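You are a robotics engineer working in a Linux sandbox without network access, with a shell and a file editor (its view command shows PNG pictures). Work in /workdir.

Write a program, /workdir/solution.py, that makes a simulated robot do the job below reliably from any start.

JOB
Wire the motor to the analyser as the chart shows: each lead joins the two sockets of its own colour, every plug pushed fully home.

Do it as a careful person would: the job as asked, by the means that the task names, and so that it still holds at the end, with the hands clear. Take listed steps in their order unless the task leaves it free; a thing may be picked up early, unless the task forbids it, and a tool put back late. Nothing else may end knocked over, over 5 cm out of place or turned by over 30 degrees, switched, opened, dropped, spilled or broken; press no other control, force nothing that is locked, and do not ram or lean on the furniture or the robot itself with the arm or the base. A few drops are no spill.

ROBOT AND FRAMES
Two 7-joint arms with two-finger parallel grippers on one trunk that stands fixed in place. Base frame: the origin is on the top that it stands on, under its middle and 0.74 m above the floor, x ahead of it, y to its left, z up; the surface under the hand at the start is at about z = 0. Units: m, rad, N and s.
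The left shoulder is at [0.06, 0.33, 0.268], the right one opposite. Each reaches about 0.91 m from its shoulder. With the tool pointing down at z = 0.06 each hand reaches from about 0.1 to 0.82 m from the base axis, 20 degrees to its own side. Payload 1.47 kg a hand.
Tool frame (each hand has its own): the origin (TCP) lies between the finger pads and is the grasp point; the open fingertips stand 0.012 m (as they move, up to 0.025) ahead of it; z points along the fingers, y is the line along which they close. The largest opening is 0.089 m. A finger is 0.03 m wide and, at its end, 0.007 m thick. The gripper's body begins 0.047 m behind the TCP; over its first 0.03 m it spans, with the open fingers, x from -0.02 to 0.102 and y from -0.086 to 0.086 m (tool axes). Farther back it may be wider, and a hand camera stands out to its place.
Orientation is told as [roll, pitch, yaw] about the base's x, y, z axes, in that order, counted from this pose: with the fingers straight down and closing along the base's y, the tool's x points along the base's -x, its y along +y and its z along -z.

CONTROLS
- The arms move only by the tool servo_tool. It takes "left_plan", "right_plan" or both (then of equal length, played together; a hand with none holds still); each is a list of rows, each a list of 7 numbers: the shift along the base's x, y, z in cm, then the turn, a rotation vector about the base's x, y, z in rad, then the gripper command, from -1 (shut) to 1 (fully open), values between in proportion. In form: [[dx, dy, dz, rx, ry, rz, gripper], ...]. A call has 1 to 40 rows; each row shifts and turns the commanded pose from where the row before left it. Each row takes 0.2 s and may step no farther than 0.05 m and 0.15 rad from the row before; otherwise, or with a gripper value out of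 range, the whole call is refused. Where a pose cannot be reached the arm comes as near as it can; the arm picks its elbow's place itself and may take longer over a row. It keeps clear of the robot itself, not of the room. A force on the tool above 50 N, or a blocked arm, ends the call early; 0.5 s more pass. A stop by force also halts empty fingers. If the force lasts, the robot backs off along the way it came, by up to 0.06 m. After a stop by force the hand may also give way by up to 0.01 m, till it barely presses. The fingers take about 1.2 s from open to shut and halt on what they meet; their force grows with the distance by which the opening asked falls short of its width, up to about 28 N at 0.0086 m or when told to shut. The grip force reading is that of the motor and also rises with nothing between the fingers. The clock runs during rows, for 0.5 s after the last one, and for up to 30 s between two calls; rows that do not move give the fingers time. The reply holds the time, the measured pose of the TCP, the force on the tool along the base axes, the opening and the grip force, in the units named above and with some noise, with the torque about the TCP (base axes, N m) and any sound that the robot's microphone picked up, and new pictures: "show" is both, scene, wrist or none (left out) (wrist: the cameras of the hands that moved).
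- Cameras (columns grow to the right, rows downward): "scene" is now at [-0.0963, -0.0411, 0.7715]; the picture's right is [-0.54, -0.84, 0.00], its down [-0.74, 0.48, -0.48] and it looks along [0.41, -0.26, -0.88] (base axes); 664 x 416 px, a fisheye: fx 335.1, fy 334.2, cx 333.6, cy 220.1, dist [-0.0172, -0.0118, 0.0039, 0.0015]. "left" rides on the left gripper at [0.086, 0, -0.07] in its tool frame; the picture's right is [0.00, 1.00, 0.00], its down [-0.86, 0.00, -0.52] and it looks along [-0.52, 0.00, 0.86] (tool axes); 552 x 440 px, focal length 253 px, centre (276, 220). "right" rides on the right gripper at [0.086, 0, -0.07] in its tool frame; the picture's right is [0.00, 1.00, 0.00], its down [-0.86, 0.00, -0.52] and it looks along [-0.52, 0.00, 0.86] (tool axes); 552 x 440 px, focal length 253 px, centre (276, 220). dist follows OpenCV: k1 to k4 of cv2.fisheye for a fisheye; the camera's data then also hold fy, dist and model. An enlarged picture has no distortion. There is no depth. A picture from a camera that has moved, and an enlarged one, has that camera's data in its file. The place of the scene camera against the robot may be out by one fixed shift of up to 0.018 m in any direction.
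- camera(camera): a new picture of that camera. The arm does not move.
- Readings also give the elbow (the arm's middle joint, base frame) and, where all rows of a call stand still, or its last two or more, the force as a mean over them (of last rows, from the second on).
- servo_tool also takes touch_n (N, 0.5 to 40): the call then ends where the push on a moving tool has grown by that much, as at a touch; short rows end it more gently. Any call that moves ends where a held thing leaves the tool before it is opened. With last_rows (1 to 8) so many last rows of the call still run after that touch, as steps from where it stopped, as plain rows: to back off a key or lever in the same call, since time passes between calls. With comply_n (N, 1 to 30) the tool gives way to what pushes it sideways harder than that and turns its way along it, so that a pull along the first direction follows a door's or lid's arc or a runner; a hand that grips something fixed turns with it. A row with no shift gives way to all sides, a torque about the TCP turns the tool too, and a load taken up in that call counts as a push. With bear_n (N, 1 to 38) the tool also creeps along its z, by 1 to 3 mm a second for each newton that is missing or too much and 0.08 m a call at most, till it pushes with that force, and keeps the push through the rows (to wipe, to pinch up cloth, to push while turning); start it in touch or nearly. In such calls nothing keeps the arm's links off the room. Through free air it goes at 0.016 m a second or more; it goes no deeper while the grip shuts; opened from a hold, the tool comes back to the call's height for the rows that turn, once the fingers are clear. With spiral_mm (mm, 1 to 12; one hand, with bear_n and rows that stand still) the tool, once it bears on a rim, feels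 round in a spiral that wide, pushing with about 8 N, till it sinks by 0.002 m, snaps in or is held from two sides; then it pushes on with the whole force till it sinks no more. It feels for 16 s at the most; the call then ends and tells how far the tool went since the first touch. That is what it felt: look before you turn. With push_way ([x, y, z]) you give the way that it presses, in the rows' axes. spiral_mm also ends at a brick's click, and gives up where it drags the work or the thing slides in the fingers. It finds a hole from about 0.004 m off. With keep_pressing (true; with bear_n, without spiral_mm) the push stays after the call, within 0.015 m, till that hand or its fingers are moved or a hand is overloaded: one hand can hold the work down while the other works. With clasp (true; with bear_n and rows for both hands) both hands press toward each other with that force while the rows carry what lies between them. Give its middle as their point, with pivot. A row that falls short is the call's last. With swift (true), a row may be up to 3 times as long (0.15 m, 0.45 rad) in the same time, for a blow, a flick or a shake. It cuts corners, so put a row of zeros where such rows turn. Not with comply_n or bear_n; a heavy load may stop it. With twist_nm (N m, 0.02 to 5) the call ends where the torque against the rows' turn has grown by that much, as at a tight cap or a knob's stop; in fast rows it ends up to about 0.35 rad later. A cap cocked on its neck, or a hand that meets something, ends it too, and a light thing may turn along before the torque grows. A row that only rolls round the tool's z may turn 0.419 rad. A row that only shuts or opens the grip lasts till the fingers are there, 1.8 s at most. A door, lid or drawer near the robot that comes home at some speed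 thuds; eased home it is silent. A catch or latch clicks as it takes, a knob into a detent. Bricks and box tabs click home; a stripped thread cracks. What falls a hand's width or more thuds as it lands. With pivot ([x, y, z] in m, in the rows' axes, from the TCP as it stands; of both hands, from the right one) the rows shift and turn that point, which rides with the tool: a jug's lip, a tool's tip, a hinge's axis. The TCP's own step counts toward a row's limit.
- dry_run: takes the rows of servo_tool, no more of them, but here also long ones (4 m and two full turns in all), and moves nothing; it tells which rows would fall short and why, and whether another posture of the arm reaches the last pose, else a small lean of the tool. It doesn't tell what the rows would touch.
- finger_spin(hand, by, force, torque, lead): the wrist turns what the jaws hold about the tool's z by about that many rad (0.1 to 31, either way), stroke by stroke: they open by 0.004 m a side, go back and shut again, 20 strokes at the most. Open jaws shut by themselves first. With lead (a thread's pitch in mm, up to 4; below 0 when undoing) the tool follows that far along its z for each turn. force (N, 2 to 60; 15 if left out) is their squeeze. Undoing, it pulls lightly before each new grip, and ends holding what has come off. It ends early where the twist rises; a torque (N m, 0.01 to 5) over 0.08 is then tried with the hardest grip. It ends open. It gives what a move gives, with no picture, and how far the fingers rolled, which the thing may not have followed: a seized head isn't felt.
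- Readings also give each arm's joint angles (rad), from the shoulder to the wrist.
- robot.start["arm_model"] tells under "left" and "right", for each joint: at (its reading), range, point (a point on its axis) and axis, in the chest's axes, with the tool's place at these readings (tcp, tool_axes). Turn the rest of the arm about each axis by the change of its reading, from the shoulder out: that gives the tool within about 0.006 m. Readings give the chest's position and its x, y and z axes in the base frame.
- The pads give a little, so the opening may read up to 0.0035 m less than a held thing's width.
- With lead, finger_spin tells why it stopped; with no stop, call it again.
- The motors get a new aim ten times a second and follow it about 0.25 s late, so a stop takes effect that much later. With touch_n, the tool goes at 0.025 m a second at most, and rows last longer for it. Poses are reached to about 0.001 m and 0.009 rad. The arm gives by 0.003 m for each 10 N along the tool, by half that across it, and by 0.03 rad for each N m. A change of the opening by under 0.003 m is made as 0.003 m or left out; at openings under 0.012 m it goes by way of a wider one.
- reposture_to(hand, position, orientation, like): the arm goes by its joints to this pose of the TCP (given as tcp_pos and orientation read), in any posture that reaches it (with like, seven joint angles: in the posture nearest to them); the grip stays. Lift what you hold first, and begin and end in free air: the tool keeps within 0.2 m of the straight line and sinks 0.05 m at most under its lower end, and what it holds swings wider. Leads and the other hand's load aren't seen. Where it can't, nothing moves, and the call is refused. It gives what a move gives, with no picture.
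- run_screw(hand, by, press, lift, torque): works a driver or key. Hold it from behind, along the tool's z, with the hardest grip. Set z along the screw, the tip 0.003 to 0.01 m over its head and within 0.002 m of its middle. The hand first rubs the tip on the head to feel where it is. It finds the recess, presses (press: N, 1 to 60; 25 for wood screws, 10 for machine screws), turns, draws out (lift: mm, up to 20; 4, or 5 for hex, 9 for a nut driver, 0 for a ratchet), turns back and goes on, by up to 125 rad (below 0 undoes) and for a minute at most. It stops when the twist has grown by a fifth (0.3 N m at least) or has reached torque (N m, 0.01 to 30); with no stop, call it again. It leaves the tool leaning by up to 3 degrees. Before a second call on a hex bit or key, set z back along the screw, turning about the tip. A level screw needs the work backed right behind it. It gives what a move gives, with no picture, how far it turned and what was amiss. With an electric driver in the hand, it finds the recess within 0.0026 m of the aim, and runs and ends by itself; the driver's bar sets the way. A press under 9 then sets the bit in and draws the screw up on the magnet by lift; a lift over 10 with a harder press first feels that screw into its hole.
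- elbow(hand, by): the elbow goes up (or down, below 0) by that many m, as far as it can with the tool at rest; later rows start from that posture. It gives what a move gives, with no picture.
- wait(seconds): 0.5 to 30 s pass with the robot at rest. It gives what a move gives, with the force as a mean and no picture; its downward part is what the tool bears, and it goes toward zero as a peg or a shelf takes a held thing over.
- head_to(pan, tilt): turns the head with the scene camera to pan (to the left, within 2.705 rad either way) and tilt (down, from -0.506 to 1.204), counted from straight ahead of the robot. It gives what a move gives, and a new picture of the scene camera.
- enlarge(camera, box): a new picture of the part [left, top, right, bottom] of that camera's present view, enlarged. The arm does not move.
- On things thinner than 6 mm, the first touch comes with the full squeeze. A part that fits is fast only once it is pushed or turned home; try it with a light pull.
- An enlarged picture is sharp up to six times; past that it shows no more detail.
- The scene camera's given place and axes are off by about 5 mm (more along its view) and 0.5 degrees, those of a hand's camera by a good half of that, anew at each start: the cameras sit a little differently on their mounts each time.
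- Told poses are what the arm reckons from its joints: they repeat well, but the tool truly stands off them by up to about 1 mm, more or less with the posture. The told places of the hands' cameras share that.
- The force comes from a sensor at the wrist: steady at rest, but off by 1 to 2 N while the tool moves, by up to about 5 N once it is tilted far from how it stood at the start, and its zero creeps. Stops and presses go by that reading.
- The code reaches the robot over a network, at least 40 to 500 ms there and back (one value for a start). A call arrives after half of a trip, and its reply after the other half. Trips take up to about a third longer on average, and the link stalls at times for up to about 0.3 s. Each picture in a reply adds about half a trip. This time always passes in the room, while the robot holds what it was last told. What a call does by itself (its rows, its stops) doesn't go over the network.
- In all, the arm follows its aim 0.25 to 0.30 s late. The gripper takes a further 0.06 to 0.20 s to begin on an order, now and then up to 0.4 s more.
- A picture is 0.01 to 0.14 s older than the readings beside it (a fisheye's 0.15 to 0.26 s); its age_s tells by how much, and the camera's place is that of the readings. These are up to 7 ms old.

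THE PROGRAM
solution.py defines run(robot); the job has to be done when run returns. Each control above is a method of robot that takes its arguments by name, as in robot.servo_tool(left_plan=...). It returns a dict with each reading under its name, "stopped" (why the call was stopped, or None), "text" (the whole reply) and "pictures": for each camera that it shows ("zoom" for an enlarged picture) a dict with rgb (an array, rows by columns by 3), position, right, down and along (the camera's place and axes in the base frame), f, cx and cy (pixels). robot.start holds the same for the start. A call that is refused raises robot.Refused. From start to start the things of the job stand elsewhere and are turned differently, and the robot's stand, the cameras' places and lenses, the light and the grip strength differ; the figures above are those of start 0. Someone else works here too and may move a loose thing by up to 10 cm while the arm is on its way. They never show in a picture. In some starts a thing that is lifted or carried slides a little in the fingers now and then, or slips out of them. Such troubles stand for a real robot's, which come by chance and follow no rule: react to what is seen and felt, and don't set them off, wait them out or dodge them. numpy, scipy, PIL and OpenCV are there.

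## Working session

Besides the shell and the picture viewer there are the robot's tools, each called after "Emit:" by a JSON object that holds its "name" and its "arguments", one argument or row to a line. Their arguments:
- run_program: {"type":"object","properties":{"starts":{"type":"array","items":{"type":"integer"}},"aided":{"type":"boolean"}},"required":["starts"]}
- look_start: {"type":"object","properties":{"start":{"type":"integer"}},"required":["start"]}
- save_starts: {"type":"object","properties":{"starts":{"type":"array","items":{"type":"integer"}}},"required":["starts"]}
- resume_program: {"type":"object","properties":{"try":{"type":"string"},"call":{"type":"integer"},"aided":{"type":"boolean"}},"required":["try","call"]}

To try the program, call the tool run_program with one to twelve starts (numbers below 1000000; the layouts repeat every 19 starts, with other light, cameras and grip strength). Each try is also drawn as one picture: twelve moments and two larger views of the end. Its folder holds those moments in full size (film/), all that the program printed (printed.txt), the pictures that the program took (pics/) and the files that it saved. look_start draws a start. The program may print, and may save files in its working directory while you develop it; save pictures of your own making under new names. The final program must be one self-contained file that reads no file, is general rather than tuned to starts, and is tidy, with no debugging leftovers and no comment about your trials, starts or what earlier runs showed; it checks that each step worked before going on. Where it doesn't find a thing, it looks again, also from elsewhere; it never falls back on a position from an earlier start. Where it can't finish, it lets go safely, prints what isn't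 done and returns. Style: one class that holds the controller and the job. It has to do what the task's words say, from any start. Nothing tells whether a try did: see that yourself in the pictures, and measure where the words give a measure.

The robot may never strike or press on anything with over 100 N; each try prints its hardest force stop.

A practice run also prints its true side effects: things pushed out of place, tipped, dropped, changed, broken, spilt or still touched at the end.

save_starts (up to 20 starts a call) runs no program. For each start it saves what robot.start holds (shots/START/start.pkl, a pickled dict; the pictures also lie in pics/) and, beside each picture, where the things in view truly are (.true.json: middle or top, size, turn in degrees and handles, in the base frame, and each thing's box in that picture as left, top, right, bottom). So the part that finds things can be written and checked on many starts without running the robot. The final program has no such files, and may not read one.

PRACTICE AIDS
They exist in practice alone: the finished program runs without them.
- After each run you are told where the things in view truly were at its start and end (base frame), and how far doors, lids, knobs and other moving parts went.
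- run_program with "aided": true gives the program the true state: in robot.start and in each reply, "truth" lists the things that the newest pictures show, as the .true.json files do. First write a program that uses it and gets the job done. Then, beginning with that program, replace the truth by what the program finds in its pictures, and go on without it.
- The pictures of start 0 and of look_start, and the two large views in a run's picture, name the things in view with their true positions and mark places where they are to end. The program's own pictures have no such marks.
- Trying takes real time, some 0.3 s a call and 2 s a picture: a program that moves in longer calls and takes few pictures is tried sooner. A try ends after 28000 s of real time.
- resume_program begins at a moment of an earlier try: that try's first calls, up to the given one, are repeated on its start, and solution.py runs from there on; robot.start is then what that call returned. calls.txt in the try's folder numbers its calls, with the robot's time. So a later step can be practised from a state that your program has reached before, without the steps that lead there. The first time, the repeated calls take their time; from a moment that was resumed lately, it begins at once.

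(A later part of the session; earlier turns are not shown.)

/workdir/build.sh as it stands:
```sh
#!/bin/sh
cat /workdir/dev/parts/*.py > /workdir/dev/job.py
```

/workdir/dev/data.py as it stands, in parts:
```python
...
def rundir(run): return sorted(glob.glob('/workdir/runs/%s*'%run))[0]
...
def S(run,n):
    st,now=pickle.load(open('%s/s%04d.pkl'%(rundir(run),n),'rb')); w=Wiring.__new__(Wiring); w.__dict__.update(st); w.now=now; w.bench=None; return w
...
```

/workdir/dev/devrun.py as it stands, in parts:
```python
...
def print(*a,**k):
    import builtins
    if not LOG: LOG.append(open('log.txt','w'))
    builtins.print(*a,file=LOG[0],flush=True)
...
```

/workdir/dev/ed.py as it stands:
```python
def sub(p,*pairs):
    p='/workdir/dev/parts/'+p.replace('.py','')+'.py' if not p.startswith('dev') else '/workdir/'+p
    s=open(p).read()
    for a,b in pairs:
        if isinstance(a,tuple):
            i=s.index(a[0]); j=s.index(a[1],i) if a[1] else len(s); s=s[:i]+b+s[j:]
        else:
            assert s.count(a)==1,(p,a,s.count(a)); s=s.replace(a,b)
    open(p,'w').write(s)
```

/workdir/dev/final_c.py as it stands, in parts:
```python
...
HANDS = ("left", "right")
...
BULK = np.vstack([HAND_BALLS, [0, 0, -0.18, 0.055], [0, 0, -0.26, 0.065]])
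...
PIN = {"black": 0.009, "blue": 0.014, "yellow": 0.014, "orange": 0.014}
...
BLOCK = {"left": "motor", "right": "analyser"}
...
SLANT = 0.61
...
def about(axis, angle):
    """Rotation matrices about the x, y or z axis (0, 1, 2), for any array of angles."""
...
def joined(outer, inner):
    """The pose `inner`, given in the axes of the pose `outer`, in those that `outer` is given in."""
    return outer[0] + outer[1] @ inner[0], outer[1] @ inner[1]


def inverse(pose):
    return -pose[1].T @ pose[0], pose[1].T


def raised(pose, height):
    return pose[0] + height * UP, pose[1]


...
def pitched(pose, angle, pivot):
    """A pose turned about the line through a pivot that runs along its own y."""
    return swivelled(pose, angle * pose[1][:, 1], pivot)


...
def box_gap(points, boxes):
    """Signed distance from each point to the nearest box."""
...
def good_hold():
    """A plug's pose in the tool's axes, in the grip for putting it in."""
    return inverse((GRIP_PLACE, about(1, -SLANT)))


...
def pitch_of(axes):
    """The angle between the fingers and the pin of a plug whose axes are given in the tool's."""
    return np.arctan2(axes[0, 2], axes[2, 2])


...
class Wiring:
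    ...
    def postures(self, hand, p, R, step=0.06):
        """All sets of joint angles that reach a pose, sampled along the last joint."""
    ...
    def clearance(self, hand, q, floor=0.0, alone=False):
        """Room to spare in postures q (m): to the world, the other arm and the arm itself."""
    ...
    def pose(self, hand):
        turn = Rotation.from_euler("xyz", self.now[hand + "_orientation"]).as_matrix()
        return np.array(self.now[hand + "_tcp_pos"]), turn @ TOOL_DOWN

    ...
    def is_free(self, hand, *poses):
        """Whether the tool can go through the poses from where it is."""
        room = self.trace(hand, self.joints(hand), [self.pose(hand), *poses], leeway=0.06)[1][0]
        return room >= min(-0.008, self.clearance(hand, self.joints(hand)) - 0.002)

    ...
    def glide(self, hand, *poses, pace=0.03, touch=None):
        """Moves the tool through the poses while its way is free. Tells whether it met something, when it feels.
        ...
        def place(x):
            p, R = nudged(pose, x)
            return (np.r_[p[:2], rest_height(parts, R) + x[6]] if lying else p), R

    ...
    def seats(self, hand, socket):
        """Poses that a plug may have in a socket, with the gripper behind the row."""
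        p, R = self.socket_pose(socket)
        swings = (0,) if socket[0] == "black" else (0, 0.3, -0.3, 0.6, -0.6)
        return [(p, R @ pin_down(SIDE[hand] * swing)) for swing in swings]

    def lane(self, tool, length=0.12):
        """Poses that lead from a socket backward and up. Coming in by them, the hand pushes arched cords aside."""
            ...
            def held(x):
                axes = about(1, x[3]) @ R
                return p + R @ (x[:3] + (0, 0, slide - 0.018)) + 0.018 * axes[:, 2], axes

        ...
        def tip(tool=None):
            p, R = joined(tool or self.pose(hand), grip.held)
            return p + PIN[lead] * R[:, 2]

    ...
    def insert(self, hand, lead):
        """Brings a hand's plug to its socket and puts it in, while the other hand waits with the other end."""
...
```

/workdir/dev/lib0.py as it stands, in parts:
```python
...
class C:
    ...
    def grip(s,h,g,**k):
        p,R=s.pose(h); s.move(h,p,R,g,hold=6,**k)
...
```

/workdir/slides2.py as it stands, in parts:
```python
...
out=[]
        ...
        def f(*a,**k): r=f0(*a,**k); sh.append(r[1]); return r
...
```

```bash
cd /workdir; cp -r dev/parts dev/parts_bak_final_c; cd dev; python3 - <<'EOF'
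from ed import sub
sub('55_plan',('''    def top_grip(self, plug, manner):
''','''    def bulk_room(self, p, R):
        """Room between the gripper's body and wrist and the things that stand round the rig."""
        return (box_gap(p[..., None, :] + BULK[:, :3] @ R.T, self.room) - BULK[:, 3]).min(-1)

    def tool_for(self, plug, held):
        """The tool's pose that holds a plug in a pose. Where the hand would lie too near the chart, the plug leans."""
        leans = np.arange(0, max(pitch_of(held[1]) - SLANT, 0.01), 0.02)
        tools = [pitched(joined(plug, inverse(held)), lean, plug[0]) for lean in leans]
        return next((tool for tool in tools if self.bulk_room(*tool) > 0.005), tools[-1])

    def top_grip(self, plug, manner):
'''),('''        room = (box_gap(places[:, None] + BULK[:, :3] @ R.T, self.room) - BULK[:, 3]).min(-1)
        entry = places[max((room > 0.015).sum() - 1, 0)], R
''','''        entry = places[max((self.bulk_room(places, R) > 0.015).sum() - 1, 0)], R
'''),('''            end = joined(seat, inverse(held))
''','''            end = self.tool_for(seat, held)
'''))
sub('60_handle',('''            return joined(joined(rig, (place[0] + (across, along, PIN[lead] + gap), place[1])), inverse(grip.held))
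''','''            return self.tool_for(joined(rig, (place[0] + (across, along, PIN[lead] + gap), place[1])), grip.held)
'''),('''                if 0.0012 < face - tip()[2] < 0.003 and not self.snapped:
                    self.glide(hand, pitched(self.pose(hand), rock, mouth), pace=0.003)
''','''                rocked = pitched(self.pose(hand), rock, mouth)
                if 0.0012 < face - tip()[2] < 0.003 and not self.snapped and self.is_free(hand, rocked):
                    self.glide(hand, rocked, pace=0.003)
'''))
EOF
cd ..; ./build.sh; diff dev/job.py dev/final_c.py; awk 'length>120' dev/job.py
cat > tmp/lim3.py <<'EOF'
import sys; sys.path.insert(0,'/workdir/dev')
from data import *
d=rundir('072_start210'); w=S('072_start210',min(int(f[-8:-4]) for f in glob.glob(d+'/s*.pkl'))); w.plugged={}
for hand in HANDS:
  for lead in ('black','orange'):
    seat=w.seats(hand,(lead,BLOCK[hand]))[0]; out=[]
    for b in (20,35,40,44,46,50,55):
        p,R=good_hold(); A=about(1,np.radians(b)); held=(p+R@(0,0,-0.018)+0.018*A[:,2],A)
        tool=w.tool_for(raised(seat,PIN[lead]),held); T=tool[1]
        deep=raised(tool,-PIN[lead]); Q=w.postures(hand,*deep); c=w.clearance(hand,Q,alone=True)
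        out.append('%d->%.0f (%.0f)'%(b,np.degrees(np.arctan2(-T[2,0],-T[2,2])),c.max()*1000))
    print(hand,lead,' '.join(out),np.round(w.lane(tool)[1][0],3))
EOF
python3 tmp/lim3.py; cat fk.sh; (timeout 200 ./fk.sh 3 0 | tail -8)
```

```text
1288,1297d1287
<     def bulk_room(self, p, R):
<         """Room between the gripper's body and wrist and the things that stand round the rig."""
<         return (box_gap(p[..., None, :] + BULK[:, :3] @ R.T, self.room) - BULK[:, 3]).min(-1)
< 
<     def tool_for(self, plug, held):
<         """The tool's pose that holds a plug in a pose. Where the hand would lie too near the chart, the plug leans."""
<         leans = np.arange(0, max(pitch_of(held[1]) - SLANT, 0.01), 0.02)
<         tools = [pitched(joined(plug, inverse(held)), lean, plug[0]) for lean in leans]
<         return next((tool for tool in tools if self.bulk_room(*tool) > 0.005), tools[-1])
< 
1359c1349,1350
<         entry = places[max((self.bulk_room(places, R) > 0.015).sum() - 1, 0)], R
---
>         room = (box_gap(places[:, None] + BULK[:, :3] @ R.T, self.room) - BULK[:, 3]).min(-1)
>         entry = places[max((room > 0.015).sum() - 1, 0)], R
1369c1360
<             end = self.tool_for(seat, held)
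---
>             end = joined(seat, inverse(held))
1679c1670
<             return self.tool_for(joined(rig, (place[0] + (across, along, PIN[lead] + gap), place[1])), grip.held)
---
>             return joined(joined(rig, (place[0] + (across, along, PIN[lead] + gap), place[1])), inverse(grip.held))
1708,1710c1699,1700
<                 rocked = pitched(self.pose(hand), rock, mouth)
<                 if 0.0012 < face - tip()[2] < 0.003 and not self.snapped and self.is_free(hand, rocked):
<                     self.glide(hand, rocked, pace=0.003)
---
>                 if 0.0012 < face - tip()[2] < 0.003 and not self.snapped:
>                     self.glide(hand, pitched(self.pose(hand), rock, mouth), pace=0.003)
left black 20->20 (35) 35->35 (25) 40->40 (15) 44->43 (3) 46->43 (5) 50->43 (3) 55->44 (2) [ 0.381 -0.01   0.119]
left orange 20->20 (35) 35->35 (25) 40->40 (17) 44->44 (-1) 46->44 (1) 50->44 (-1) 55->45 (-2) [0.382 0.022 0.124]
right black 20->20 (38) 35->35 (29) 40->40 (12) 44->42 (5) 46->43 (2) 50->43 (0) 55->42 (5) [ 0.381 -0.075  0.119]
right orange 20->20 (38) 35->35 (25) 40->40 (9) 44->42 (1) 46->41 (3) 50->42 (2) 55->42 (1) [ 0.382 -0.167  0.124]
#!/bin/sh
(timeout 250 python3 dev/fake.py $1 $2 0 1 2 3 4 5 6 7 8 9 > tmp/f1.txt 2>&1 &  timeout 250 python3 dev/fake.py $1 $2 10 11 12 13 14 15 16 17 18 > tmp/f2.txt 2>&1; wait); cat tmp/f1.txt tmp/f2.txt
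12 in 8 calls 367 far 0.300 big 1.7 9s [10, 10, 10, 10]
13 in 8 calls 382 far 0.296 big 1.3 8s [10, 10, 10, 10]
     1 bla:the black plug is caught ask[catch]
14 in 8 calls 366 far 0.294 big 1.3 9s [10, 10, 10, 10]
15 in 8 calls 350 far 0.301 big 1.3 8s [10, 10, 10, 10]
16 in 8 calls 355 far 0.294 big 1.6 9s [10, 10, 10, 10]
17 in 8 calls 398 far 0.315 big 1.9 9s [10, 10, 10, 10]
18 in 8 calls 355 far 0.296 big 1.9 9s [10, 10, 10, 10]
```

```bash
cd /workdir; cp dev/job.py dev/final_d.py; cp dev/job.py solution.py; python3 -c "import solution"
```

```text
(no output)
```

Emit:
{"name": "run_program", "arguments": {
  "starts": [1065,1076,1077,1078,1079,1080,1081,1082,1083,1084,1085,1103]
}}

```text
start 1065: the program ran to its end; ended at 1765 s after 903 calls; force stops 0; side effects: none; picture: runs/077_start1065/film.png
truly, at the start (base frame, m): blue phase lead middle [0.3, -0.241, 0.003]; blue phase plug middle [0.193, -0.224, 0.006], turned 92.0 degrees; yellow phase lead middle [0.217, 0.189, 0.008]; yellow phase plug middle [0.109, 0.165, 0.006], turned 123.0 degrees; yellow phase plug middle [0.132, 0.13, 0.006], turned 123.0 degrees; orange phase lead middle [0.308, 0.182, 0.003]; orange phase plug middle [0.206, 0.218, 0.006], turned 82.0 degrees; orange phase plug middle [0.2, 0.177, 0.006], turned 82.0 degrees; sensor lead middle [0.301, -0.387, 0.003]; sensor plug middle [0.204, -0.344, 0.006], turned 77.0 degrees; sensor plug middle [0.195, -0.385, 0.006], turned 77.0 degrees; wiring chart middle [0.56, -0.043, 0.133], turned -92.0 degrees; motor test rig middle [0.341, -0.043, 0.027], turned -89.0 degrees
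truly, at the end (base frame, m): blue phase lead middle [0.251, -0.016, 0.095]; blue phase plug middle [0.305, -0.107, 0.054], turned -91.0 degrees; blue phase plug middle [0.303, 0.08, 0.054], turned -51.0 degrees; yellow phase lead middle [0.254, -0.044, 0.081]; yellow phase plug middle [0.306, -0.137, 0.054], turned -119.0 degrees; yellow phase plug middle [0.304, 0.051, 0.054], turned -28.0 degrees; orange phase lead middle [0.251, -0.072, 0.096]; orange phase plug middle [0.306, -0.167, 0.054], turned -122.0 degrees; orange phase plug middle [0.304, 0.021, 0.054], turned -88.0 degrees; sensor lead middle [0.247, -0.049, 0.067]; sensor plug middle [0.305, -0.075, 0.057], turned -90.0 degrees; sensor plug middle [0.304, -0.011, 0.057], turned -91.0 degrees

start 1076: the program ran to its end; ended at 3100 s after 1543 calls; force stops 0; side effects: none; picture: runs/077_start1076/film.png
truly, at the start (base frame, m): blue phase lead middle [0.32, -0.234, 0.003]; blue phase plug middle [0.232, -0.171, 0.006], turned 82.0 degrees; blue phase plug middle [0.226, -0.213, 0.006], turned 82.0 degrees; yellow phase lead middle [0.267, 0.295, 0.003]; yellow phase plug middle [0.159, 0.298, 0.006], turned 100.0 degrees; yellow phase plug middle [0.166, 0.256, 0.006], turned 100.0 degrees; orange phase lead middle [0.324, 0.234, 0.003]; orange phase plug middle [0.22, 0.204, 0.006], turned 117.0 degrees; orange phase plug middle [0.239, 0.166, 0.006], turned 117.0 degrees; sensor lead middle [0.406, -0.324, 0.003]; sensor plug middle [0.303, -0.347, 0.006], turned 114.0 degrees; sensor plug middle [0.32, -0.386, 0.006], turned 114.0 degrees; motor test rig middle [0.363, -0.051, 0.027], turned -95.0 degrees; wiring chart middle [0.644, -0.029, 0.133], turned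 -91.0 degrees
truly, at the end (base frame, m): blue phase lead middle [0.333, -0.03, 0.102]; blue phase plug middle [0.322, -0.112, 0.054], turned 81.0 degrees; blue phase plug middle [0.339, 0.076, 0.054], turned -138.0 degrees; yellow phase lead middle [0.302, -0.048, 0.072]; yellow phase plug middle [0.336, 0.046, 0.054], turned -53.0 degrees; yellow phase plug middle [0.319, -0.141, 0.054], turned -61.0 degrees; orange phase lead middle [0.354, -0.076, 0.106]; orange phase plug middle [0.446, -0.108, 0.009], turned 160.0 degrees; orange phase plug middle [0.333, 0.016, 0.055], turned -71.0 degrees; sensor lead middle [0.323, -0.035, 0.153]; sensor plug middle [0.325, -0.08, 0.057], turned -95.0 degrees; sensor plug middle [0.331, -0.016, 0.057], turned -97.0 degrees
setback: stopped in row 6 (left hand): the held thing left the tool; the commanded pose is now the measured one
setback: the right hand or its lead is caught
setback: the right hand or its lead is caught
setback: the right hand or its lead is caught
setback: no orange plug can be reached
setback: no orange plug can be reached
setback: no orange plug can be reached
setback: no orange plug can be reached
setback: it found no way there; nothing moved
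setback: no orange plug can be reached
setback: it found no way there; nothing moved
setback: no orange plug can be reached
setback: no orange plug can be reached
setback: no orange plug can be reached
not done: the orange plug in the motor
not done: the orange plug in the analyser

start 1077: the program ran to its end; ended at 1886 s after 1015 calls; force stops 0; side effects: none; picture: runs/077_start1077/film.png
truly, at the start (base frame, m): blue phase lead middle [0.265, -0.204, 0.005]; blue phase plug middle [0.156, -0.189, 0.006], turned 112.0 degrees; blue phase plug middle [0.171, -0.228, 0.006], turned 112.0 degrees; yellow phase lead middle [0.298, 0.301, 0.003]; yellow phase plug middle [0.193, 0.276, 0.006], turned 114.0 degrees; yellow phase plug middle [0.21, 0.238, 0.006], turned 114.0 degrees; orange phase lead middle [0.336, 0.165, 0.003]; orange phase plug middle [0.228, 0.169, 0.006], turned 99.0 degrees; orange phase plug middle [0.235, 0.127, 0.006], turned 99.0 degrees; sensor lead middle [0.269, -0.254, 0.003]; sensor plug middle [0.169, -0.288, 0.006], turned 120.0 degrees; sensor plug middle [0.189, -0.324, 0.006], turned 120.0 degrees; motor test rig middle [0.39, -0.04, 0.027], turned -83.0 degrees; wiring chart middle [0.641, -0.013, 0.133], turned -96.0 degrees
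truly, at the end (base frame, m): blue phase lead middle [0.301, -0.02, 0.078]; blue phase plug middle [0.362, -0.108, 0.054], turned -93.0 degrees; blue phase plug middle [0.34, 0.079, 0.054], turned -30.0 degrees; yellow phase lead middle [0.301, -0.052, 0.09]; yellow phase plug middle [0.366, -0.138, 0.054], turned -86.0 degrees; yellow phase plug middle [0.343, 0.049, 0.054], turned -53.0 degrees; orange phase lead middle [0.308, -0.085, 0.092]; orange phase plug middle [0.37, -0.167, 0.054], turned -83.0 degrees; orange phase plug middle [0.347, 0.019, 0.054], turned 7.0 degrees; sensor lead middle [0.293, -0.047, 0.073]; sensor plug middle [0.359, -0.076, 0.057], turned -83.0 degrees; sensor plug middle [0.351, -0.013, 0.057], turned -82.0 degrees
setback: stopped in row 4 (left hand): the held thing left the tool; the commanded pose is now the measured one
setback: the orange plug is caught askew

start 1078: the program ran to its end; ended at 1618 s after 879 calls; force stops 0; side effects: none; picture: runs/077_start1078/film.png
truly, at the start (base frame, m): blue phase lead middle [0.238, -0.223, 0.003]; blue phase plug middle [0.127, -0.214, 0.006], turned 113.0 degrees; blue phase plug middle [0.144, -0.253, 0.006], turned 113.0 degrees; yellow phase lead middle [0.255, 0.274, 0.003]; yellow phase plug middle [0.149, 0.297, 0.006], turned 89.0 degrees; yellow phase plug middle [0.148, 0.256, 0.006], turned 89.0 degrees; orange phase lead middle [0.192, 0.102, 0.003]; orange phase plug middle [0.112, 0.091, 0.006], turned 73.0 degrees; orange phase plug middle [0.1, 0.051, 0.006], turned 73.0 degrees; sensor lead middle [0.447, -0.339, 0.003]; sensor plug middle [0.341, -0.341, 0.006], turned 103.0 degrees; sensor plug middle [0.35, -0.382, 0.006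], turned 103.0 degrees; wiring chart middle [0.568, 0.014, 0.133], turned -92.0 degrees; motor test rig middle [0.28, -0.044, 0.027], turned -99.0 degrees
truly, at the end (base frame, m): blue phase lead middle [0.206, 0.01, 0.083]; blue phase plug middle [0.235, -0.102, 0.054], turned -176.0 degrees; blue phase plug middle [0.264, 0.084, 0.054], turned -123.0 degrees; yellow phase lead middle [0.206, -0.037, 0.074]; yellow phase plug middle [0.26, 0.055, 0.054], turned -54.0 degrees; yellow phase plug middle [0.23, -0.131, 0.054], turned -57.0 degrees; orange phase lead middle [0.189, -0.07, 0.098]; orange phase plug middle [0.226, -0.161, 0.054], turned -103.0 degrees; orange phase plug middle [0.255, 0.025, 0.054], turned -53.0 degrees; sensor lead middle [0.196, -0.04, 0.057]; sensor plug middle [0.24, -0.07, 0.057], turned -99.0 degrees; sensor plug middle [0.25, -0.007, 0.057], turned -99.0 degrees

start 1079: the program ran to its end; ended at 1741 s after 886 calls; force stops 0; side effects: none; picture: runs/077_start1079/film.png
truly, at the start (base frame, m): blue phase lead middle [0.152, -0.227, 0.005]; blue phase plug middle [0.052, -0.179, 0.006], turned 89.0 degrees; blue phase plug middle [0.051, -0.221, 0.006], turned 89.0 degrees; yellow phase lead middle [0.348, 0.339, 0.003]; yellow phase plug middle [0.241, 0.356, 0.006], turned 92.0 degrees; yellow phase plug middle [0.243, 0.314, 0.006], turned 92.0 degrees; orange phase lead middle [0.331, 0.197, 0.003]; orange phase plug middle [0.235, 0.225, 0.006], turned 80.0 degrees; orange phase plug middle [0.228, 0.184, 0.006], turned 80.0 degrees; sensor lead middle [0.253, -0.323, 0.003]; sensor plug middle [0.175, -0.252, 0.006], turned 59.0 degrees; sensor plug middle [0.154, -0.288,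 0.006], turned 59.0 degrees; wiring chart middle [0.51, 0.006, 0.133], turned -84.0 degrees; motor test rig middle [0.279, -0.041, 0.027], turned -100.0 degrees
truly, at the end (base frame, m): blue phase lead middle [0.208, 0.013, 0.07]; blue phase plug middle [0.233, -0.098, 0.054], turned -160.0 degrees; blue phase plug middle [0.265, 0.087, 0.054], turned -99.0 degrees; yellow phase lead middle [0.192, -0.03, 0.084]; yellow phase plug middle [0.228, -0.127, 0.054], turned -104.0 degrees; yellow phase plug middle [0.259, 0.058, 0.054], turned -53.0 degrees; orange phase lead middle [0.191, -0.046, 0.079]; orange phase plug middle [0.223, -0.157, 0.054], turned 170.0 degrees; orange phase plug middle [0.254, 0.028, 0.054], turned -55.0 degrees; sensor lead middle [0.185, -0.029, 0.07]; sensor plug middle [0.238, -0.066, 0.057], turned -101.0 degrees; sensor plug middle [0.249, -0.003, 0.057], turned -101.0 degrees

start 1080: the program ran to its end; ended at 1816 s after 938 calls; force stops 0; side effects: none; picture: runs/077_start1080/film.png
truly, at the start (base frame, m): blue phase lead middle [0.441, -0.217, 0.003]; blue phase plug middle [0.333, -0.211, 0.006], turned 98.0 degrees; blue phase plug middle [0.339, -0.253, 0.006], turned 98.0 degrees; yellow phase lead middle [0.305, 0.308, 0.003]; yellow phase plug middle [0.211, 0.36, 0.006], turned 72.0 degrees; yellow phase plug middle [0.197, 0.321, 0.006], turned 72.0 degrees; orange phase lead middle [0.243, 0.228, 0.003]; orange phase plug middle [0.143, 0.269, 0.006], turned 79.0 degrees; orange phase plug middle [0.134, 0.228, 0.006], turned 79.0 degrees; sensor lead middle [0.281, -0.304, 0.003]; sensor plug middle [0.196, -0.241, 0.006], turned 65.0 degrees; sensor plug middle [0.178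, -0.279, 0.006], turned 65.0 degrees; wiring chart middle [0.535, 0.06, 0.133], turned -91.0 degrees; motor test rig middle [0.27, 0.008, 0.027], turned -106.0 degrees
truly, at the end (base frame, m): blue phase lead middle [0.193, 0.053, 0.079]; blue phase plug middle [0.218, -0.044, 0.054], turned -110.0 degrees; blue phase plug middle [0.27, 0.137, 0.054], turned -59.0 degrees; yellow phase lead middle [0.184, 0.034, 0.098]; yellow phase plug middle [0.21, -0.073, 0.054], turned -114.0 degrees; yellow phase plug middle [0.262, 0.108, 0.054], turned -84.0 degrees; orange phase lead middle [0.208, -0.007, 0.086]; orange phase plug middle [0.254, 0.079, 0.054], turned -60.0 degrees; orange phase plug middle [0.201, -0.102, 0.054], turned -64.0 degrees; sensor lead middle [0.183, 0.022, 0.059]; sensor plug middle [0.227, -0.013, 0.057], turned -106.0 degrees; sensor plug middle [0.245, 0.049, 0.057], turned -108.0 degrees; wiring chart middle [0.535, 0.06, 0.133], turned -91.0 degrees
setback: the arm's way is not free
setback: the arm's way is not free
setback: the arm's way is not free

start 1081: the program ran to its end; ended at 1740 s after 880 calls; force stops 0; side effects: none; picture: runs/077_start1081/film.png
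truly, at the start (base frame, m): blue phase lead middle [0.26, -0.175, 0.003]; blue phase plug middle [0.169, -0.113, 0.006], turned 74.0 degrees; blue phase plug middle [0.157, -0.153, 0.006], turned 74.0 degrees; yellow phase lead middle [0.31, 0.278, 0.003]; yellow phase plug middle [0.206, 0.309, 0.006], turned 85.0 degrees; yellow phase plug middle [0.202, 0.267, 0.006], turned 85.0 degrees; orange phase lead middle [0.419, 0.203, 0.003]; orange phase plug middle [0.316, 0.239, 0.006], turned 82.0 degrees; orange phase plug middle [0.31, 0.198, 0.006], turned 82.0 degrees; sensor lead middle [0.454, -0.418, 0.003]; sensor plug middle [0.377, -0.345, 0.006], turned 58.0 degrees; sensor plug middle [0.355, -0.381, 0.006], turned 58.0 degrees; motor test rig middle [0.364, -0.037, 0.027], turned -75.0 degrees; wiring chart middle [0.643, -0.091, 0.133], turned -97.0 degrees
truly, at the end (base frame, m): blue phase lead middle [0.272, -0.023, 0.085]; blue phase plug middle [0.345, -0.108, 0.054], turned -139.0 degrees; blue phase plug middle [0.298, 0.074, 0.054], turned -73.0 degrees; yellow phase lead middle [0.278, -0.058, 0.087]; yellow phase plug middle [0.353, -0.137, 0.054], turned -102.0 degrees; yellow phase plug middle [0.306, 0.045, 0.054], turned -71.0 degrees; orange phase lead middle [0.284, -0.085, 0.095]; orange phase plug middle [0.361, -0.166, 0.054], turned -118.0 degrees; orange phase plug middle [0.313, 0.016, 0.054], turned -72.0 degrees; sensor lead middle [0.272, -0.07, 0.078]; sensor plug middle [0.337, -0.077, 0.057], turned -76.0 degrees; sensor plug middle [0.321, -0.015, 0.057], turned -77.0 degrees; wiring chart middle [0.643, -0.091, 0.133], turned -97.0 degrees

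start 1082: the program ran to its end; ended at 1991 s after 904 calls; force stops 0; side effects: none; picture: runs/077_start1082/film.png
truly, at the start (base frame, m): blue phase lead middle [0.218, -0.152, 0.003]; blue phase plug middle [0.124, -0.099, 0.006], turned 72.0 degrees; blue phase plug middle [0.111, -0.139, 0.006], turned 72.0 degrees; yellow phase lead middle [0.26, 0.292, 0.003]; yellow phase plug middle [0.155, 0.319, 0.006], turned 87.0 degrees; yellow phase plug middle [0.153, 0.278, 0.006], turned 87.0 degrees; orange phase lead middle [0.351, 0.266, 0.004]; orange phase plug middle [0.247, 0.294, 0.007], turned 85.0 degrees; orange phase plug middle [0.243, 0.252, 0.006], turned 86.0 degrees; sensor lead middle [0.375, -0.248, 0.003]; sensor plug middle [0.269, -0.248, 0.006], turned 101.0 degrees; sensor plug middle [0.277, -0.289, 0.006], turned 101.0 degrees; motor test rig middle [0.278, 0.03, 0.027], turned -97.0 degrees; wiring chart middle [0.564, 0.11, 0.133], turned -98.0 degrees
truly, at the end (base frame, m): blue phase lead middle [0.195, 0.076, 0.091]; blue phase plug middle [0.234, -0.029, 0.054], turned -144.0 degrees; blue phase plug middle [0.258, 0.158, 0.054], turned -96.0 degrees; yellow phase lead middle [0.19, 0.046, 0.089]; yellow phase plug middle [0.23, -0.058, 0.054], turned -143.0 degrees; yellow phase plug middle [0.254, 0.128, 0.054], turned -98.0 degrees; orange phase lead middle [0.186, 0.016, 0.093]; orange phase plug middle [0.226, -0.088, 0.054], turned -146.0 degrees; orange phase plug middle [0.251, 0.098, 0.054], turned -94.0 degrees; sensor lead middle [0.184, 0.047, 0.069]; sensor plug middle [0.238, 0.003, 0.057], turned -95.0 degrees; sensor plug middle [0.246, 0.067, 0.057], turned -96.0 degrees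; wiring chart middle [0.564, 0.11, 0.133], turned -98.0 degrees

start 1083: the program ran to its end; ended at 2093 s after 1210 calls; force stops 0; side effects: none; picture: runs/077_start1083/film.png
truly, at the start (base frame, m): blue phase lead middle [0.315, -0.232, 0.004]; blue phase plug middle [0.255, -0.146, 0.006], turned 81.0 degrees; blue phase plug middle [0.248, -0.187, 0.006], turned 81.0 degrees; yellow phase lead middle [0.308, 0.246, 0.003]; yellow phase plug middle [0.211, 0.294, 0.006], turned 75.0 degrees; yellow phase plug middle [0.2, 0.253, 0.006], turned 75.0 degrees; orange phase lead middle [0.301, 0.138, 0.003]; orange phase plug middle [0.194, 0.155, 0.006], turned 92.0 degrees; orange phase plug middle [0.196, 0.113, 0.006], turned 92.0 degrees; sensor lead middle [0.254, -0.234, 0.003]; sensor plug middle [0.153, -0.196, 0.006], turned 102.0 degrees; sensor plug middle [0.161, -0.237, 0.006], turned 102.0 degrees; motor test rig middle [0.375, -0.053, 0.027], turned -91.0 degrees; wiring chart middle [0.613, -0.073, 0.133], turned -101.0 degrees
truly, at the end (base frame, m): blue phase lead middle [0.368, -0.005, 0.111]; blue phase plug middle [0.338, -0.116, 0.054], turned -93.0 degrees; blue phase plug middle [0.342, 0.072, 0.055], turned -139.0 degrees; yellow phase lead middle [0.286, -0.047, 0.087]; yellow phase plug middle [0.337, -0.146, 0.054], turned -118.0 degrees; yellow phase plug middle [0.341, 0.042, 0.054], turned -88.0 degrees; orange phase lead middle [0.346, -0.107, 0.087]; orange phase plug middle [0.447, -0.184, 0.018], turned -144.0 degrees; orange phase plug middle [0.341, 0.012, 0.055], turned -87.0 degrees; sensor lead middle [0.341, -0.004, 0.074]; sensor plug middle [0.339, -0.084, 0.057], turned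 -92.0 degrees; sensor plug middle [0.34, -0.02, 0.057], turned -90.0 degrees; wiring chart middle [0.613, -0.073, 0.133], turned -101.0 degrees
setback: the arm's way is not free
setback: it found no way there; nothing moved
setback: stopped in row 5 (left hand): the held thing left the tool; the commanded pose is now the measured one
setback: the right hand or its lead is caught
setback: no orange plug can be reached
setback: no orange plug can be reached
setback: no orange plug can be reached
setback: no orange plug can be reached
setback: no orange plug can be reached
setback: no orange plug can be reached
setback: no orange plug can be reached
setback: no orange plug can be reached
setback: no orange plug can be reached
setback: no orange plug can be reached
not done: the orange plug in the motor
not done: the orange plug in the analyser

start 1084: the program ran to its end; ended at 1529 s after 854 calls; force stops 0; side effects: none; picture: runs/077_start1084/film.png
truly, at the start (base frame, m): blue phase lead middle [0.3, -0.241, 0.003]; blue phase plug middle [0.193, -0.224, 0.006], turned 92.0 degrees; blue phase plug middle [0.195, -0.266, 0.006], turned 92.0 degrees; yellow phase lead middle [0.217, 0.189, 0.008]; yellow phase plug middle [0.109, 0.165, 0.006], turned 123.0 degrees; yellow phase plug middle [0.132, 0.13, 0.006], turned 123.0 degrees; orange phase lead middle [0.308, 0.182, 0.003]; orange phase plug middle [0.206, 0.218, 0.006], turned 82.0 degrees; orange phase plug middle [0.2, 0.177, 0.006], turned 82.0 degrees; sensor lead middle [0.301, -0.387, 0.003]; sensor plug middle [0.204, -0.344, 0.006], turned 77.0 degrees; sensor plug middle [0.195, -0.385, 0.006], turned 77.0 degrees; wiring chart middle [0.56, -0.043, 0.133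], turned -92.0 degrees; motor test rig middle [0.341, -0.043, 0.027], turned -89.0 degrees
truly, at the end (base frame, m): blue phase lead middle [0.251, -0.016, 0.097]; blue phase plug middle [0.305, -0.107, 0.054], turned -93.0 degrees; blue phase plug middle [0.303, 0.08, 0.054], turned -43.0 degrees; yellow phase lead middle [0.255, -0.036, 0.082]; yellow phase plug middle [0.306, -0.137, 0.054], turned -136.0 degrees; yellow phase plug middle [0.304, 0.051, 0.054], turned -90.0 degrees; orange phase lead middle [0.251, -0.073, 0.099]; orange phase plug middle [0.306, -0.167, 0.054], turned -112.0 degrees; orange phase plug middle [0.304, 0.021, 0.054], turned -87.0 degrees; sensor lead middle [0.245, -0.049, 0.07]; sensor plug middle [0.305, -0.075, 0.057], turned -90.0 degrees; sensor plug middle [0.304, -0.012, 0.057], turned -90.0 degrees

start 1085: the program ran to its end; ended at 1789 s after 919 calls; force stops 0; side effects: none; picture: runs/077_start1085/film.png
truly, at the start (base frame, m): blue phase lead middle [0.403, -0.207, 0.003]; blue phase plug middle [0.295, -0.226, 0.006], turned 115.0 degrees; blue phase plug middle [0.312, -0.264, 0.006], turned 115.0 degrees; yellow phase lead middle [0.296, 0.229, 0.003]; yellow phase plug middle [0.191, 0.257, 0.006], turned 86.0 degrees; yellow phase plug middle [0.188, 0.215, 0.006], turned 86.0 degrees; orange phase lead middle [0.28, 0.147, 0.003]; orange phase plug middle [0.175, 0.139, 0.006], turned 99.0 degrees; orange phase plug middle [0.182, 0.098, 0.006], turned 99.0 degrees; sensor lead middle [0.45, -0.344, 0.003]; sensor plug middle [0.357, -0.356, 0.006], turned 125.0 degrees; sensor plug middle [0.381, -0.39, 0.006], turned 125.0 degrees; motor test rig middle [0.346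, -0.025, 0.027], turned -81.0 degrees; wiring chart middle [0.595, -0.127, 0.133], turned -90.0 degrees
truly, at the end (base frame, m): blue phase lead middle [0.285, -0.009, 0.098]; blue phase plug middle [0.321, -0.094, 0.054], turned -92.0 degrees; blue phase plug middle [0.292, 0.091, 0.054], turned -35.0 degrees; yellow phase lead middle [0.257, -0.038, 0.096]; yellow phase plug middle [0.325, -0.124, 0.054], turned -108.0 degrees; yellow phase plug middle [0.296, 0.062, 0.054], turned -77.0 degrees; orange phase lead middle [0.262, -0.07, 0.101]; orange phase plug middle [0.33, -0.153, 0.054], turned -106.0 degrees; orange phase plug middle [0.301, 0.032, 0.054], turned -67.0 degrees; sensor lead middle [0.267, -0.051, 0.083]; sensor plug middle [0.316, -0.063, 0.057], turned -81.0 degrees; sensor plug middle [0.306, 0.0, 0.057], turned -81.0 degrees; wiring chart middle [0.595, -0.127, 0.133], turned -90.0 degrees

start 1103: the program ran to its end; ended at 1549 s after 872 calls; force stops 0; side effects: none; picture: runs/077_start1103/film.png
truly, at the start (base frame, m): blue phase lead middle [0.3, -0.241, 0.003]; blue phase plug middle [0.193, -0.224, 0.006], turned 92.0 degrees; blue phase plug middle [0.195, -0.266, 0.006], turned 92.0 degrees; yellow phase lead middle [0.217, 0.189, 0.008]; yellow phase plug middle [0.109, 0.165, 0.006], turned 123.0 degrees; yellow phase plug middle [0.132, 0.13, 0.006], turned 123.0 degrees; orange phase lead middle [0.308, 0.182, 0.003]; orange phase plug middle [0.206, 0.218, 0.006], turned 82.0 degrees; orange phase plug middle [0.2, 0.177, 0.006], turned 82.0 degrees; sensor lead middle [0.301, -0.387, 0.003]; sensor plug middle [0.204, -0.344, 0.006], turned 77.0 degrees; sensor plug middle [0.195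, -0.385, 0.006], turned 77.0 degrees; wiring chart middle [0.56, -0.043, 0.133], turned -92.0 degrees; motor test rig middle [0.341, -0.043, 0.027], turned -89.0 degrees
truly, at the end (base frame, m): blue phase lead middle [0.251, -0.017, 0.093]; blue phase plug middle [0.305, -0.107, 0.054], turned -92.0 degrees; yellow phase lead middle [0.254, -0.044, 0.081]; yellow phase plug middle [0.306, -0.137, 0.054], turned -117.0 degrees; orange phase lead middle [0.251, -0.072, 0.095]; orange phase plug middle [0.306, -0.167, 0.054], turned -117.0 degrees; orange phase plug middle [0.304, 0.021, 0.054], turned -87.0 degrees; sensor lead middle [0.247, -0.049, 0.067]; sensor plug middle [0.305, -0.075, 0.057], turned -90.0 degrees; sensor plug middle [0.304, -0.012, 0.057], turned -90.0 degrees
```

```bash
cd /workdir; cmp solution.py dev/final_d.py && echo same; ls runs | tail -15; cat runs/077_start1076/printed.txt; echo ------; cat runs/077_start1083/printed.txt
```

```text
same
076_start1073
076_start1074
076_start1075
077_start1065
077_start1076
077_start1077
077_start1078
077_start1079
077_start1080
077_start1081
077_start1082
077_start1083
077_start1084
077_start1085
077_start1103
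setback: stopped in row 6 (left hand): the held thing left the tool; the commanded pose is now the measured one
setback: the right hand or its lead is caught
setback: the right hand or its lead is caught
setback: the right hand or its lead is caught
setback: no orange plug can be reached
setback: no orange plug can be reached
setback: no orange plug can be reached
setback: no orange plug can be reached
setback: it found no way there; nothing moved
setback: no orange plug can be reached
setback: it found no way there; nothing moved
setback: no orange plug can be reached
setback: no orange plug can be reached
setback: no orange plug can be reached
not done: the orange plug in the motor
not done: the orange plug in the analyser
------
setback: the arm's way is not free
setback: it found no way there; nothing moved
setback: stopped in row 5 (left hand): the held thing left the tool; the commanded pose is now the measured one
setback: the right hand or its lead is caught
setback: no orange plug can be reached
setback: no orange plug can be reached
setback: no orange plug can be reached
setback: no orange plug can be reached
setback: no orange plug can be reached
setback: no orange plug can be reached
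setback: no orange plug can be reached
setback: no orange plug can be reached
setback: no orange plug can be reached
setback: no orange plug can be reached
not done: the orange plug in the motor
not done: the orange plug in the analyser
```

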